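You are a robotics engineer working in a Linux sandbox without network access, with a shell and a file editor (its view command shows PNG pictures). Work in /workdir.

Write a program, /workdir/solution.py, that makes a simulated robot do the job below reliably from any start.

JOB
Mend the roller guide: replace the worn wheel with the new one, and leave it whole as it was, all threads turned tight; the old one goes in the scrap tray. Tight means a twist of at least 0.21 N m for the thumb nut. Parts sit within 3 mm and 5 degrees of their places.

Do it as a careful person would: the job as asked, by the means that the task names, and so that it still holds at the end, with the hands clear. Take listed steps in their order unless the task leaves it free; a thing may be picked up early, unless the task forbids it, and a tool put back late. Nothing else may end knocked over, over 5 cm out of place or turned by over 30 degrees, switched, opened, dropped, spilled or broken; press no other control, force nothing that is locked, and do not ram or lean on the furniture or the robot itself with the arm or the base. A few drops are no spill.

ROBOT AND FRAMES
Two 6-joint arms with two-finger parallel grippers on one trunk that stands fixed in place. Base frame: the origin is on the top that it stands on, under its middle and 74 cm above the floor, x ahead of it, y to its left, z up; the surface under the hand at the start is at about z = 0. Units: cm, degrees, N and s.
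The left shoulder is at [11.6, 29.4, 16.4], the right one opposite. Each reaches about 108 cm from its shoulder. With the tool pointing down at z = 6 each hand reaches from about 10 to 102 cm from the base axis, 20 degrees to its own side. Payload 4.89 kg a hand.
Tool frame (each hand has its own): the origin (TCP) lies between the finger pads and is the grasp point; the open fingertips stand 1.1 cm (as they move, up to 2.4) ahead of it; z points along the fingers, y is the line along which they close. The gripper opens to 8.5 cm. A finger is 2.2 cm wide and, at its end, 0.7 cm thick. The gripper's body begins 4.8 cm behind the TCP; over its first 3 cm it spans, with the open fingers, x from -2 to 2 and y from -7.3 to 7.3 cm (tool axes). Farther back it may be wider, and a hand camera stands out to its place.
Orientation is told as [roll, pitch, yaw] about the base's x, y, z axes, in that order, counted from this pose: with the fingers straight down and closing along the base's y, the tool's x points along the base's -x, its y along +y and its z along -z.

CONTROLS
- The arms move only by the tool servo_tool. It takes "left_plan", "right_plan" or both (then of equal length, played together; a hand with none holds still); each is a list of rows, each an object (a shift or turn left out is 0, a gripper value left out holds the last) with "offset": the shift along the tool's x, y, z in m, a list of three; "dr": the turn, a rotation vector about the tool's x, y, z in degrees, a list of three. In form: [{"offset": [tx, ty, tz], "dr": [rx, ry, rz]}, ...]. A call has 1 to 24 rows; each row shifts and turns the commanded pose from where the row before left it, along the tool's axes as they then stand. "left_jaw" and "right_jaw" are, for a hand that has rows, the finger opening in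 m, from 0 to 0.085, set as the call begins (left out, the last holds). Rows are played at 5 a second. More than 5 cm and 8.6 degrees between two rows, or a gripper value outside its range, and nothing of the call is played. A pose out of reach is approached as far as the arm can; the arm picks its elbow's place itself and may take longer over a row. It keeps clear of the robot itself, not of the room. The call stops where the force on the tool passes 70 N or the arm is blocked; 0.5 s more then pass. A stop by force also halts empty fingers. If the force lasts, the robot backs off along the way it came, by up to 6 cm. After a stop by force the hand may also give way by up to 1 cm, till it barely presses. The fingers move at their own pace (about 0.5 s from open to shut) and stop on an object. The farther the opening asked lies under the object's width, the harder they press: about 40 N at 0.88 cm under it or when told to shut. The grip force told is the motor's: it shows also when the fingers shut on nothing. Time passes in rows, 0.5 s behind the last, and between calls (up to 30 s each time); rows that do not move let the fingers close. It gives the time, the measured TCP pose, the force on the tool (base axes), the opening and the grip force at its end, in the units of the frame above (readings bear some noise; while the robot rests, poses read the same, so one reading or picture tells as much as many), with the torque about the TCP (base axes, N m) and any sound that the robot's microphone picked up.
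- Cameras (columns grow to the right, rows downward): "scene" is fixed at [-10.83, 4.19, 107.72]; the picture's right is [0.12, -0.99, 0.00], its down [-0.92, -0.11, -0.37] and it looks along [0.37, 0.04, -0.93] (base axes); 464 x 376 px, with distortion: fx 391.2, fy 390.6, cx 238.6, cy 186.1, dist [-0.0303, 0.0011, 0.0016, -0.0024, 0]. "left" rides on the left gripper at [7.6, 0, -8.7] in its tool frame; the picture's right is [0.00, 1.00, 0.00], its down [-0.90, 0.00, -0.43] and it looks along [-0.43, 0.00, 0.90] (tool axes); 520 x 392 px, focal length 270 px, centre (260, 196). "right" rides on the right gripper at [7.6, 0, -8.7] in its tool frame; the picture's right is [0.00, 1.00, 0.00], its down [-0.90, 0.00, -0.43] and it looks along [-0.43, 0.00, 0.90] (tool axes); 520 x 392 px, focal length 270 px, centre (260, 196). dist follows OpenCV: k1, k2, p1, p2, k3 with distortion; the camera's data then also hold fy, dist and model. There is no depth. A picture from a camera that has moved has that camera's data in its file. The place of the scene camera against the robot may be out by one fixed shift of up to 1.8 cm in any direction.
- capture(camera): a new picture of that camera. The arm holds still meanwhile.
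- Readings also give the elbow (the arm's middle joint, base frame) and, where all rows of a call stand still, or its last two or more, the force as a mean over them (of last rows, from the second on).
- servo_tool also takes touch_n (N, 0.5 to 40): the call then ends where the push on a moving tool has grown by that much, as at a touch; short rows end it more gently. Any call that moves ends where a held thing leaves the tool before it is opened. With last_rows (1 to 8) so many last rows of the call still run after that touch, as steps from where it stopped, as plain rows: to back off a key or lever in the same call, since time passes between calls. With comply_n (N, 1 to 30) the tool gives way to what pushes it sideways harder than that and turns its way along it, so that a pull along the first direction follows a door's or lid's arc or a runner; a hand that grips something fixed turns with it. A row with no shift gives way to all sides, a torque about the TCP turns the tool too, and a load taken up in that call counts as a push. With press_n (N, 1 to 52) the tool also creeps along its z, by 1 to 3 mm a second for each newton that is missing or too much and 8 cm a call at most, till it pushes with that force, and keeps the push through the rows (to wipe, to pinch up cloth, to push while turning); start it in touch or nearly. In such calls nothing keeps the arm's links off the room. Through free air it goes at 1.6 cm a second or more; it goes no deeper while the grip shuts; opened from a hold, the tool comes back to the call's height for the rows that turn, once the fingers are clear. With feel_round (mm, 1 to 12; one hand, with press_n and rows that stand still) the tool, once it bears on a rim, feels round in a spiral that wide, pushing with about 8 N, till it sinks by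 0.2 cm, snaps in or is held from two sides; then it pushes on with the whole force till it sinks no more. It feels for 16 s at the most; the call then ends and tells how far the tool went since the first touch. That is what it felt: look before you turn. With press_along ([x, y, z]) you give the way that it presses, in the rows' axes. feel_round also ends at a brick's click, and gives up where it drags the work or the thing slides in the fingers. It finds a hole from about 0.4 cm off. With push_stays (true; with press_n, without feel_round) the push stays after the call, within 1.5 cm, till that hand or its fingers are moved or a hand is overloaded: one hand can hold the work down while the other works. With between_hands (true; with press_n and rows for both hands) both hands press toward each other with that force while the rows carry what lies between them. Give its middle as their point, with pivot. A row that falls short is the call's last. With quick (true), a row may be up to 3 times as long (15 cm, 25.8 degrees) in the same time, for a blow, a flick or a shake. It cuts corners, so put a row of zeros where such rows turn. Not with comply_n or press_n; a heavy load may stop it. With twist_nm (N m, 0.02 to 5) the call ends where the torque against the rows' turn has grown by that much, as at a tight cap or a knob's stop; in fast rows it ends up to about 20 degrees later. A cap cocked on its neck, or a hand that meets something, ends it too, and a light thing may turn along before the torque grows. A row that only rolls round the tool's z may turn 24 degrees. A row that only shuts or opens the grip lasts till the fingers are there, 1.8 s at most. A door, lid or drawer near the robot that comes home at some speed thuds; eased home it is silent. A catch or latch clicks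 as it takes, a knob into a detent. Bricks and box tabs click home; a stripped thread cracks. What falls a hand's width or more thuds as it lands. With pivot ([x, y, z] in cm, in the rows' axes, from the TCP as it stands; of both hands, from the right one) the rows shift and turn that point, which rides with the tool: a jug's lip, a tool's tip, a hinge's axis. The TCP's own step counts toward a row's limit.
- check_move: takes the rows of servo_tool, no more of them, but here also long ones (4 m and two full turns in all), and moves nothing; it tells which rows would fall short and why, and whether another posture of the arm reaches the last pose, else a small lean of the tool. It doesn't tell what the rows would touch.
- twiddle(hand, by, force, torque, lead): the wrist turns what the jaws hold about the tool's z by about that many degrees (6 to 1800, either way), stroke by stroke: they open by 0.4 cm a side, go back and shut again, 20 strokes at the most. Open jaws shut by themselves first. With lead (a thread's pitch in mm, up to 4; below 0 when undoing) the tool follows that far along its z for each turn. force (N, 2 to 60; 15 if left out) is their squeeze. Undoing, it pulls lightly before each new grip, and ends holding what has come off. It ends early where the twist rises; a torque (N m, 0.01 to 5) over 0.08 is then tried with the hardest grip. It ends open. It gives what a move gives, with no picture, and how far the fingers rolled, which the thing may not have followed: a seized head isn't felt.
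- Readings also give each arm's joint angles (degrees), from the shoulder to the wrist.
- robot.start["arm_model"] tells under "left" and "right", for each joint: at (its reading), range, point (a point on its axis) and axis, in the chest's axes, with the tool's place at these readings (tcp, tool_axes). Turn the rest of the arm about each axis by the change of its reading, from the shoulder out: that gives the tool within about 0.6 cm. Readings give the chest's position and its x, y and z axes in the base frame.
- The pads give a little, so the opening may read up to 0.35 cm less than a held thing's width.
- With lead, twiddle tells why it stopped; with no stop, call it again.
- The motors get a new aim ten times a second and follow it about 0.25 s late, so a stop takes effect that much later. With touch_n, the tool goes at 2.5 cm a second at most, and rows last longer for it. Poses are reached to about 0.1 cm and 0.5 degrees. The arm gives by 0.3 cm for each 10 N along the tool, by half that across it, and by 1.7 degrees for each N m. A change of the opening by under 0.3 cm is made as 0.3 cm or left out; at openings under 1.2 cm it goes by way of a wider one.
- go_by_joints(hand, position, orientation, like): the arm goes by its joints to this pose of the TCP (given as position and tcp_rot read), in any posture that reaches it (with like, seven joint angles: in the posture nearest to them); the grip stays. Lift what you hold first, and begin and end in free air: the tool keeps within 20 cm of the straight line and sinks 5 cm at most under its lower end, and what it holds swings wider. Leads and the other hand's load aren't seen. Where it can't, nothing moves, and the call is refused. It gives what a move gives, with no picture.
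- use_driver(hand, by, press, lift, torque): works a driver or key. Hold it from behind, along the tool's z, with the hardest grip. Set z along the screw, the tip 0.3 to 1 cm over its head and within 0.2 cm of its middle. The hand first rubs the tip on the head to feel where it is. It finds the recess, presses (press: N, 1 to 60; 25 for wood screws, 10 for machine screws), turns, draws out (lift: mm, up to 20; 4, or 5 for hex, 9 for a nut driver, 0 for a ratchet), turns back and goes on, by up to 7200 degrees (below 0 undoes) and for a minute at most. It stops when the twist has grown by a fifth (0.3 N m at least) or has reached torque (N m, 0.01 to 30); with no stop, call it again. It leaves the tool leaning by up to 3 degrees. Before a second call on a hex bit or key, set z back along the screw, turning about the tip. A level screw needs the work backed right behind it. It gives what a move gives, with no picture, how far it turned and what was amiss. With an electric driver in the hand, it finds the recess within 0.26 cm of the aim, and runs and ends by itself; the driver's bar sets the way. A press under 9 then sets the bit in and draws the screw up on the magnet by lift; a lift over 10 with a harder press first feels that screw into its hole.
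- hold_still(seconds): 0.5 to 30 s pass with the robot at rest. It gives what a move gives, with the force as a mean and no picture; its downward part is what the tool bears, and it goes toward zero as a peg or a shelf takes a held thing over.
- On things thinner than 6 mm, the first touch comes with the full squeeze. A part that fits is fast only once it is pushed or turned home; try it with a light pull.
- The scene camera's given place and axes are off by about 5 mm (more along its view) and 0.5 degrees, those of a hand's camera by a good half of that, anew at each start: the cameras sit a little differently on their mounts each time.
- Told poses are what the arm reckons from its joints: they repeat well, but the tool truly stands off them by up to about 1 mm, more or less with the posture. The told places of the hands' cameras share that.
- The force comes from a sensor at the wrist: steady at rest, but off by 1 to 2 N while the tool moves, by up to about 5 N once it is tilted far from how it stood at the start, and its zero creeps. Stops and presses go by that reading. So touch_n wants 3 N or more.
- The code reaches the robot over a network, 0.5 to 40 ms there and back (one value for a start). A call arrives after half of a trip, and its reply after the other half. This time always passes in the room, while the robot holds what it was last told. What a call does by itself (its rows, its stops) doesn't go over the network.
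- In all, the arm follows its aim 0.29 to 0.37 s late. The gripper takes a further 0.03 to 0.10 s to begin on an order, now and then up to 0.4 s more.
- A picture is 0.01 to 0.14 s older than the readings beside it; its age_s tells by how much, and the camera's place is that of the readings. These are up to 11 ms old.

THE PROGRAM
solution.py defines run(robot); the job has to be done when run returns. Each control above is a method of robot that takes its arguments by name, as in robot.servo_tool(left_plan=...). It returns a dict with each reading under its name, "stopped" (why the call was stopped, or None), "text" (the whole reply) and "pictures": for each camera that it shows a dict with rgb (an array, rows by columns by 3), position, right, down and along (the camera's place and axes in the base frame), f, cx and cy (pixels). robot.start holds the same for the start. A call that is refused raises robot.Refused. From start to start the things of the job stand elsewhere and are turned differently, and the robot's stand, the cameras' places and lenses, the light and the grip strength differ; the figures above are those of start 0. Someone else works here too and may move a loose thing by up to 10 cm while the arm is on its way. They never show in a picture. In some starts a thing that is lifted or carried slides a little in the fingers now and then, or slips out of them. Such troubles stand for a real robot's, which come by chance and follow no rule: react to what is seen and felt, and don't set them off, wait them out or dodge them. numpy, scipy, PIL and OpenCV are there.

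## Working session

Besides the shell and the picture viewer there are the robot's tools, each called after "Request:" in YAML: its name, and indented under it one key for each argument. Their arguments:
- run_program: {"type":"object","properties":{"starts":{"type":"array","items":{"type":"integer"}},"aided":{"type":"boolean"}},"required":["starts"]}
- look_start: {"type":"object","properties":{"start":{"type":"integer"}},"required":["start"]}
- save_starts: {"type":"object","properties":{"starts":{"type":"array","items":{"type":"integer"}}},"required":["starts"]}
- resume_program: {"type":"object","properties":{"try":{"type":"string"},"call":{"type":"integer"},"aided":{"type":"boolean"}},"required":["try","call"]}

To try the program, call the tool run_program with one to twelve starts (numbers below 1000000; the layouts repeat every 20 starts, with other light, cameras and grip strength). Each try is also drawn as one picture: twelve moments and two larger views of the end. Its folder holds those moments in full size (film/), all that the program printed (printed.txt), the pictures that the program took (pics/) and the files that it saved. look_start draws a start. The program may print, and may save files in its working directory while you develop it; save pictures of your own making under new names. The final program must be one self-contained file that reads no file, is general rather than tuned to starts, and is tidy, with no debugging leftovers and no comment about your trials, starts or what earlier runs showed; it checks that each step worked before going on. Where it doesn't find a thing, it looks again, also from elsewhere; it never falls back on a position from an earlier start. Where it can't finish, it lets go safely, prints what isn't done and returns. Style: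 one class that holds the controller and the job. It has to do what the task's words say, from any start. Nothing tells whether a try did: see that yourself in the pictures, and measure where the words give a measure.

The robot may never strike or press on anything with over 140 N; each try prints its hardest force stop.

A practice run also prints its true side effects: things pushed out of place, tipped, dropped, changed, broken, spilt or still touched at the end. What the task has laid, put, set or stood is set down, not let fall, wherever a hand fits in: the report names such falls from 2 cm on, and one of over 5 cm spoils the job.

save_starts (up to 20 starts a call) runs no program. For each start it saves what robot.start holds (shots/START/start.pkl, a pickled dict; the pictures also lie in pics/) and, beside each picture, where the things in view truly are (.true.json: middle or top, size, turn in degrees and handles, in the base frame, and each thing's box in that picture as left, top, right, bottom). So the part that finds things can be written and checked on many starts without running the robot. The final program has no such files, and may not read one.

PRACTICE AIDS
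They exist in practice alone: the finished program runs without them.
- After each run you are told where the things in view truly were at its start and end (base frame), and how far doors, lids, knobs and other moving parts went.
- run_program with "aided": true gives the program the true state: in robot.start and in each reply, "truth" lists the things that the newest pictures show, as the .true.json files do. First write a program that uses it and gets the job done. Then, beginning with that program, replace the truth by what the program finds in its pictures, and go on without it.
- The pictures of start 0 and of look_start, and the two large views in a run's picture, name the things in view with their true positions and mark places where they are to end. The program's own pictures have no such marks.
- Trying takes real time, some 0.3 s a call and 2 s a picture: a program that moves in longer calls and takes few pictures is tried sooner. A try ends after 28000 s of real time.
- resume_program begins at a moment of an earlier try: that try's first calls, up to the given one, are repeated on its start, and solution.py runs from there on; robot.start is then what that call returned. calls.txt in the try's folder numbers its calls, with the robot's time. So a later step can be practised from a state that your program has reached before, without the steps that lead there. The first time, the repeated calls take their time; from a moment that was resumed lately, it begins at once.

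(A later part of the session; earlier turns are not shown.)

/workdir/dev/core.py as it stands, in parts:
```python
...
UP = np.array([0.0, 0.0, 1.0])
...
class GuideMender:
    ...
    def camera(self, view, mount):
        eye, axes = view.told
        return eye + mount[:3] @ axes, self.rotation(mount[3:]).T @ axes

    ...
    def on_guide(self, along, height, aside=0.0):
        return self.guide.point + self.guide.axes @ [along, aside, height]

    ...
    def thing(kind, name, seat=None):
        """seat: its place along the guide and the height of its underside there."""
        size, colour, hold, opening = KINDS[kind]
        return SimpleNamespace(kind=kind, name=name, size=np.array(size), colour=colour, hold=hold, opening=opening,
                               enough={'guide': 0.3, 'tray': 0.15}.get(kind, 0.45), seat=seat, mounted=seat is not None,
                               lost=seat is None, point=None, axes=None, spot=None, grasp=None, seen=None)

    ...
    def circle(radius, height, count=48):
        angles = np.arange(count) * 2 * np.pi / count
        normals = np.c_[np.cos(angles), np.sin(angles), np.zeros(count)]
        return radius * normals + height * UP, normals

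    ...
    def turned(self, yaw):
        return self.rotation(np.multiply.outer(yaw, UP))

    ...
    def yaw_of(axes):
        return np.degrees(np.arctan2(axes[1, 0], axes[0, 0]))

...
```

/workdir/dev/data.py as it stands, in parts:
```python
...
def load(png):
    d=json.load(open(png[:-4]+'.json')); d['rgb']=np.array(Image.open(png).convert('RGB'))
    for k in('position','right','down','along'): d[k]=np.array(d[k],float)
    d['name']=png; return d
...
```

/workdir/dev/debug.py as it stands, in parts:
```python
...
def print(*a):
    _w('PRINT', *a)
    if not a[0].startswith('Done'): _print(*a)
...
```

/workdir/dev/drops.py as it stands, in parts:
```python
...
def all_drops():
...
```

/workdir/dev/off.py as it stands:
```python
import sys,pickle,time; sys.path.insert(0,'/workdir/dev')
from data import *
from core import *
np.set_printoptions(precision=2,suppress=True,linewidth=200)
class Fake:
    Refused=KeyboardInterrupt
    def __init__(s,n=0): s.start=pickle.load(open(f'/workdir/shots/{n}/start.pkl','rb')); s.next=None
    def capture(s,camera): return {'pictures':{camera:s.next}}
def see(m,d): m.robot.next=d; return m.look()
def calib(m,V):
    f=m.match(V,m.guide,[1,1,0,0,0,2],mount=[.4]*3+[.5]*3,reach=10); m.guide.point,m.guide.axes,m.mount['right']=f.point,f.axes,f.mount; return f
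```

View /workdir/dev/m.png

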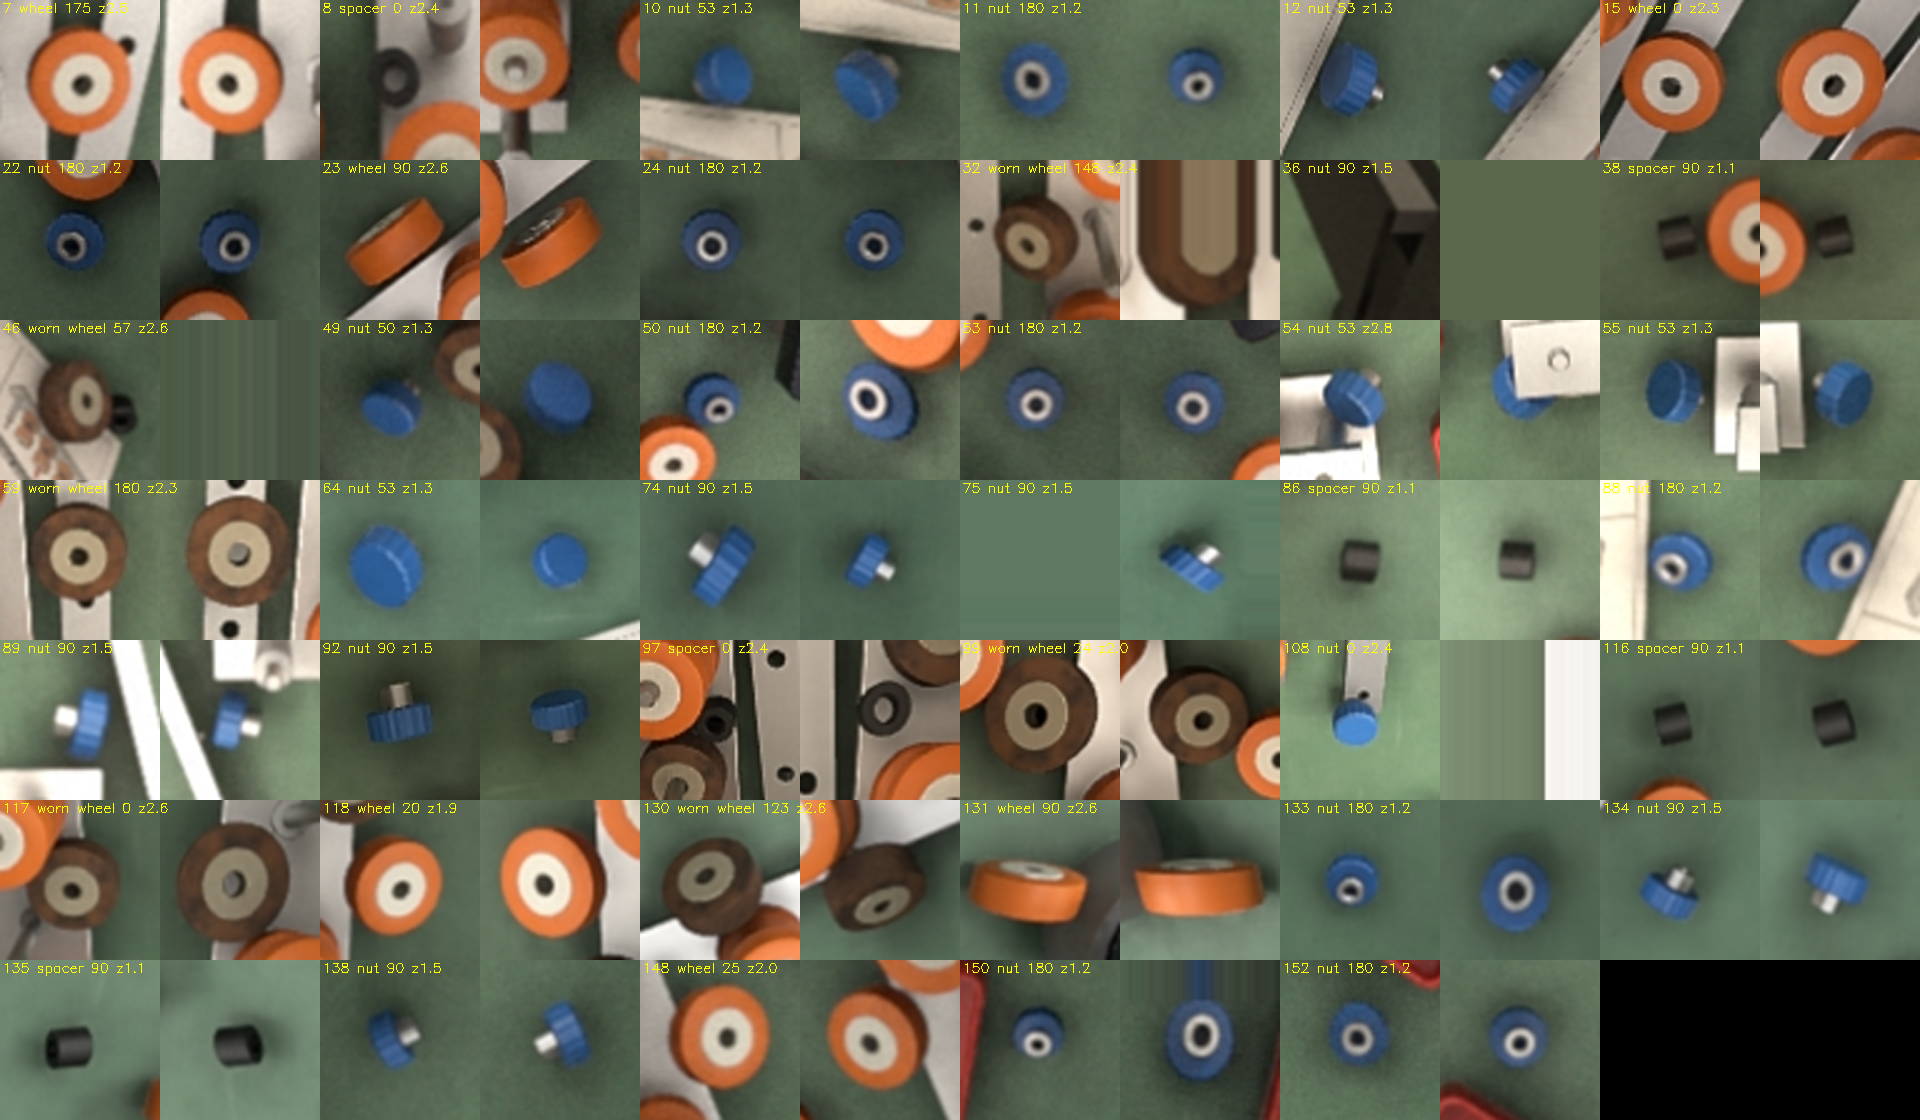

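```bash
cd /workdir/dev && cp core.py core_v2.py && cat > lie.py <<'EOF'
from drops import *
from scipy.optimize import differential_evolution
class M(GuideMender):
    def project(self, view, points, mount=None):
        eye, axes = (view.eye, view.axes) if mount is None else self.camera(view, mount)
        seen = (points - eye) @ axes.T
        return view.centre + view.focal * seen[..., :2] / np.maximum(seen[..., 2:], 0.01)

    def pieces(self, thing, wider=-0.05):
        """A thing as convex pieces about its middle, labelled 1 where it has its colour and else 2."""
        half = thing.size / 2 + wider
        if half[0] > half[1]:
            return [(half * (2 * np.indices((2, 2, 2)).reshape(3, -1).T - 1), 1)]
        drums = [(half[0], -half[2] * (thing.kind != 'nut'), half[2], 1)]
        drums += {'nut': [(0.6, -1.15, 0.0, 2)], 'wheel': [(1.45, z, z, 2) for z in (-1.1, 1.1)]}.get(thing.kind, [])
        return [(np.vstack([self.circle(radius, z, 16)[0] for z in ends]), label) for radius, *ends, label in drums]

    def paint(self, canvas, view, pieces, middle, axes, corner=0):
        for points, label in sorted(pieces, key=lambda piece: piece[0].mean(axis=0) @ axes.T @ (view.eye - middle)):
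            pixels = np.clip(self.project(view, middle + points @ axes.T) - corner, -2000, 2000)
            cv2.fillConvexPoly(canvas, cv2.convexHull(np.int32(16 * pixels)), label, shift=4)
        return canvas

    def unexplained(self, view, part):
        """Where the picture may show this part: not where another thing of like colour is known to be."""
        taken = np.zeros(view.rgb.shape[:2], np.uint8)
        for other in self.things:
            if other is not part and not other.lost and other.kind in LOOK_ALIKES[part.kind]:
                point, axes = (self.on_guide(*other.seat), self.guide.axes) if other.mounted else (other.point, other.axes)
                self.paint(taken, view, self.pieces(other, 0.3), point + other.size[2] / 2 * UP, axes)
        return taken == 0

    def seeds(self, view, part):
        mask = ((view.colours[part.colour] > 0.5) & self.unexplained(view, part)).astype(np.uint8)
        mask = cv2.morphologyEx(mask, cv2.MORPH_OPEN, np.ones((3, 3), np.uint8))
        seeds = []
        for contour in cv2.findContours(mask, cv2.RETR_EXTERNAL, cv2.CHAIN_APPROX_NONE)[0]:
            rays = np.c_[(contour[:, 0] - view.centre) / view.focal, np.ones(len(contour))] @ view.axes
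            if len(contour) < 16 or rays[:, 2].max() > -0.2:
                continue
            points = view.eye + rays * ((1.5 - view.eye[2]) / rays[:, 2:])
            middle, sides, yaw = cv2.minAreaRect(points[:, :2].astype(np.float32))
            if 0.7 * part.size[0] < max(sides) < 1.15 * part.size[0] + 2.0 and 0.7 < min(sides) < part.size[1] + 3.0:
                seeds.append((np.array([*middle, 1.9]), yaw + 90 * (sides[1] > sides[0])))
        return seeds

    def fit_lie(self, views, part, seed, yaw):
        pieces, windows = self.pieces(part), []
        for view in views:
            zone = self.paint(np.zeros(view.rgb.shape[:2], np.uint8), view, self.pieces(part, 1.5), seed, self.turned(yaw)) > 0
            x, y, w, h = cv2.boundingRect(zone.astype(np.uint8))
            if w * h == 0: continue
            box = np.s_[y:y + h, x:x + w]
            free = self.unexplained(view, part)[box]
            own = view.colours[part.colour][box] * free * zone[box]
            other = (1 - view.colours['table'][box]) * (1 - view.colours[part.colour][box]) * free
            windows.append((view, np.array([x, y]), free, own, other))
        def posed(guess):
            return seed + guess[:3], Rotation.from_euler('xyz', guess[3:], degrees=True).as_matrix()
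        def misfit(guess):
            middle, axes = posed(guess); score = 0.0
            for view, corner, free, own, other in windows:
                labels = self.paint(np.zeros(own.shape, np.uint8), view, pieces, middle, axes, corner)
                rest = other[labels == 2].sum()
                score += 2 * (own[labels == 1].sum() + rest) / (free[labels > 0].sum() + own.sum() + rest + 20)
            return -score / len(views)
        turns = [(-90, 90), (-10, 10), (yaw - 4, yaw + 4)] if part.kind == 'bar' else [(0, 180 if part.kind == 'nut' else 90), (0, 0), (-180, 180)]
        best = differential_evolution(misfit, [(-1.5, 1.5), (-1.5, 1.5), (-1.4, 1.2)] + turns, popsize=10, maxiter=60, tol=0.002, seed=0, polish=False)
        return (-best.fun, *posed(best.x), best.nfev)
LOOK_ALIKES = {'nut': ('nut',), 'bar': ('guide',), 'spacer': ('wheel', 'spacer'), 'wheel': ('wheel',), 'worn wheel': ('wheel',)}
def one(i):
    d=D[i]
    m=M(Fake(d.s)); m.mount['right']=d.mount; m.guide.point,m.guide.axes,m.guide.lost=d.gp,d.ga,False
    m.things=[m.guide]+[m.thing(k,k,(a,z)) for a in (-7.4,7.4) for k,z in (('wheel',1.9),('spacer',4.1),('wheel',5.9))]
    part=m.thing(d.kind,d.kind); V=[see(m,load(f)) for f in d.files[:2]]
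    c=np.array(d.t['centre']); t0=time.time()
    inview=[bool(np.all(np.abs(m.project(v,c)-[260,196])<[245,180])) for v in V]
    S=[s for v in V for s in m.seeds(v,part)]
    near=[s for s in S if np.linalg.norm((s[0]-c)[:2])<3]
    if c[2]>2.95: near=[(c*[1,1,1],m.yaw_of(d.ga))]
    r=max((m.fit_lie(V,part,*s) for s in near),key=lambda r:r[0],default=None)
    far=[]
    for s in S:
        if np.linalg.norm((s[0]-c)[:2])>=3: q=m.fit_lie(V,part,*s); far.append((round(q[0],2),*q[1].round().astype(int).tolist()))
    far=[f for f in far if f[0]>0.55]
    return i,inview,len(S),r,far,time.time()-t0
D=all_drops()
if __name__=='__main__':
    from multiprocessing import Pool
    I=[i for i,d in enumerate(D) if len(sys.argv)<2 or d.kind in sys.argv[1:]]
    R=Pool(8).map(one,I); pickle.dump(R,open('/tmp/lie.pkl','wb'))
    for kind in ('nut','spacer','wheel','worn wheel','bar'):
        ok=[]
        for i,inview,n,r,far,t in R:
            d=D[i]
            if d.kind!=kind: continue
            tt=d.t['tilt'] if kind=='nut' else min(d.t['tilt'],180-d.t['tilt'])
            if r is None:
                if all(inview): print(i,kind,'NO SEED',d.t['centre'],tt)
                continue
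            tilt=np.degrees(np.arccos(r[2][2,2])); e=r[1]-d.t['centre']
            if not all(inview): continue
            if r[0]>0.7 and abs(tilt-tt)<12 and np.linalg.norm(e)<0.5: ok.append((r[0],abs(tilt-tt),np.linalg.norm(e[:2]),e[2],t))
            else: print(i,kind,'score %.2f tilt %.0f true %d'%(r[0],tilt,tt),e,'z',d.t['centre'][2])
        if ok: print('==',kind,len(ok),'ok; mean',np.mean(ok,0),'min',np.min(ok,0),'max',np.max(ok,0))
EOF
nproc; time OMP_NUM_THREADS=1 python lie.py
```

```text
2
0 nut score 0.96 tilt 15 true 0 [-0.18  0.08  0.08] z 1.2
12 nut score 0.88 tilt 76 true 53 [ 0.79 -0.08 -0.04] z 1.3
13 nut score 0.96 tilt 22 true 0 [-0.1   0.19  0.02] z 1.2
41 nut score 0.96 tilt 26 true 0 [ 0.24 -0.11  0.03] z 1.2
50 nut score 0.90 tilt 168 true 180 [-0.04  0.1   0.13] z 1.2
54 nut score 0.80 tilt 65 true 53 [-0.49  0.47  0.29] z 2.8
55 nut score 0.94 tilt 2 true 53 [ 0.04  0.22 -0.77] z 1.3
64 nut score 0.95 tilt 18 true 53 [-0.04  0.42 -0.48] z 1.3
65 nut score 0.96 tilt 22 true 0 [0.13 0.12 0.02] z 1.2
79 nut score 0.95 tilt 14 true 0 [ 0.04 -0.06  0.27] z 1.2
102 nut score 0.97 tilt 21 true 0 [-0.08  0.08  0.18] z 10.6
124 nut score 0.96 tilt 23 true 0 [-0.11 -0.11  0.06] z 1.2
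125 nut score 0.96 tilt 22 true 0 [-0.09  0.1   0.08] z 1.2
== nut 28 ok; mean [0.93 4.94 0.09 0.07 5.65] min [ 0.86  0.24  0.01 -0.16  0.89] max [ 0.97 11.54  0.16  0.37 11.4 ]
4 spacer score 0.68 tilt 21 true 0 [ 0.11 -0.06 -0.5 ] z 5.0
8 spacer score 0.60 tilt 32 true 0 [-0.12  0.38  0.7 ] z 2.4
21 spacer score 0.78 tilt 12 true 0 [-0.25  0.    1.05] z 0.9
38 spacer score 0.80 tilt 4 true 90 [ 0.08  0.3  -0.38] z 1.1
43 spacer score 0.71 tilt 54 true 0 [ 0.12 -0.03 -0.04] z 5.0
44 spacer score 0.70 tilt 30 true 0 [ 0.2  -0.03 -0.01] z 5.0
45 spacer score 0.68 tilt 58 true 0 [ 0.11 -0.07  0.12] z 5.0
68 spacer score 0.61 tilt 60 true 0 [ 0.12  0.09 -1.19] z 5.0
82 spacer score 0.82 tilt 84 true 0 [0.01 0.11 0.68] z 0.9
95 spacer score 0.62 tilt 34 true 0 [ 0.1   0.02 -0.04] z 5.0
96 spacer score 0.64 tilt 23 true 0 [ 0.02 -0.05  0.23] z 5.0
115 spacer score 0.55 tilt 49 true 0 [0.06 0.12 0.  ] z 5.0
116 spacer score 0.78 tilt 9 true 90 [-0.1   0.02 -0.51] z 1.1
128 spacer score 0.55 tilt 52 true 0 [ 0.21  0.02 -0.58] z 5.0
129 spacer score 0.79 tilt 13 true 0 [ 0.31  0.15 -0.22] z 0.9
132 spacer score 0.86 tilt 15 true 0 [-0.17  0.01 -0.21] z 0.9
135 spacer score 0.82 tilt 23 true 90 [-0.21 -0.08 -0.51] z 1.1
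143 spacer score 0.63 tilt 33 true 0 [-0.02  0.09 -0.05] z 5.0
144 spacer score 0.81 tilt 3 true 0 [0.15 0.05 0.58] z 0.9
== spacer 10 ok; mean [ 0.82  5.7   0.1  -0.05 12.8 ] min [ 0.74  1.17  0.05 -0.43  6.62] max [ 0.85  8.92  0.23  0.21 23.22]
62 wheel NO SEED [37.5, 8.0, 1.1] 0
122 wheel score 0.94 tilt 13 true 0 [-0.14  0.08  0.09] z 1.1
== wheel 38 ok; mean [0.94 3.3  0.1  0.05 8.27] min [ 0.91  0.08  0.01 -0.2   3.61] max [ 0.96 10.01  0.2   0.35 16.52]
17 worn wheel score 0.69 tilt 10 true 0 [-0.26  0.19 -0.95] z 3.0
18 worn wheel score 0.69 tilt 8 true 0 [-0.11  0.08 -0.84] z 3.0
19 worn wheel score 0.67 tilt 5 true 0 [-0.06  0.09 -0.31] z 1.1
70 worn wheel score 0.68 tilt 8 true 0 [-0.14  0.2  -0.34] z 1.1
83 worn wheel score 0.61 tilt 49 true 0 [-0.08  0.01 -0.3 ] z 3.0
98 worn wheel score 0.60 tilt 21 true 0 [-0.24 -0.13 -0.69] z 3.0
106 worn wheel score 0.39 tilt 66 true 0 [ 0.61 -0.91 -0.59] z 1.1
117 worn wheel score 0.68 tilt 12 true 0 [ 0.1   0.14 -0.33] z 2.6
145 worn wheel score 0.61 tilt 55 true 0 [ 0.2  -0.01 -0.48] z 3.0
== worn wheel 3 ok; mean [ 0.75  4.29  0.1  -0.25  2.87] min [ 0.72  2.21  0.04 -0.35  0.83] max [ 0.82  7.98  0.16 -0.13  6.07]
2 bar score 0.97 tilt 30 true 0 [-0.23  0.1   1.48] z 0.6
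14 bar score 0.98 tilt 14 true 0 [-0.    0.17  0.37] z 0.6
28 bar score 0.97 tilt 14 true 0 [0.2  0.31 1.65] z 0.6
48 bar score 0.97 tilt 18 true 0 [-0.02  0.16  0.66] z 0.6
52 bar score 0.97 tilt 25 true 0 [0.01 0.09 0.71] z 0.6
56 bar score 0.97 tilt 17 true 0 [0.01 0.29 0.83] z 0.6
66 bar score 0.00 tilt 48 true 0 [-0.43  0.24 -0.77] z 8.8
73 bar score 0.96 tilt 29 true 0 [-0.09  0.07  0.38] z 0.6
80 bar score 0.96 tilt 28 true 5 [-0.02  0.    0.93] z 1.8
93 bar score 0.98 tilt 28 true 0 [0.04 0.55 0.47] z 0.6
107 bar score 0.97 tilt 35 true 0 [-0.03 -0.04  0.07] z 0.6
109 bar score 0.98 tilt 34 true 0 [0.04 0.04 0.34] z 0.6
112 bar score 0.00 tilt 48 true 0 [-0.43  0.24 -0.77] z 8.8
113 bar score 0.98 tilt 14 true 0 [0.02 0.1  0.91] z 0.6
123 bar score 0.98 tilt 15 true 0 [0.05 0.07 0.27] z 0.6
126 bar score 0.97 tilt 14 true 0 [-0.05  0.09  1.27] z 0.6
139 bar score 0.98 tilt 26 true 0 [0.02 0.15 1.  ] z 0.6
149 bar score 0.94 tilt 28 true 8 [ 0.39 -0.1  -0.69] z 2.6
== bar 1 ok; mean [0.98 2.61 0.1  0.1  4.7 ] min [0.98 2.61 0.1  0.1  4.7 ] max [0.98 2.61 0.1  0.1  4.7 ]
real	2m27.214s
user	4m25.603s
sys	0m2.:00s
```

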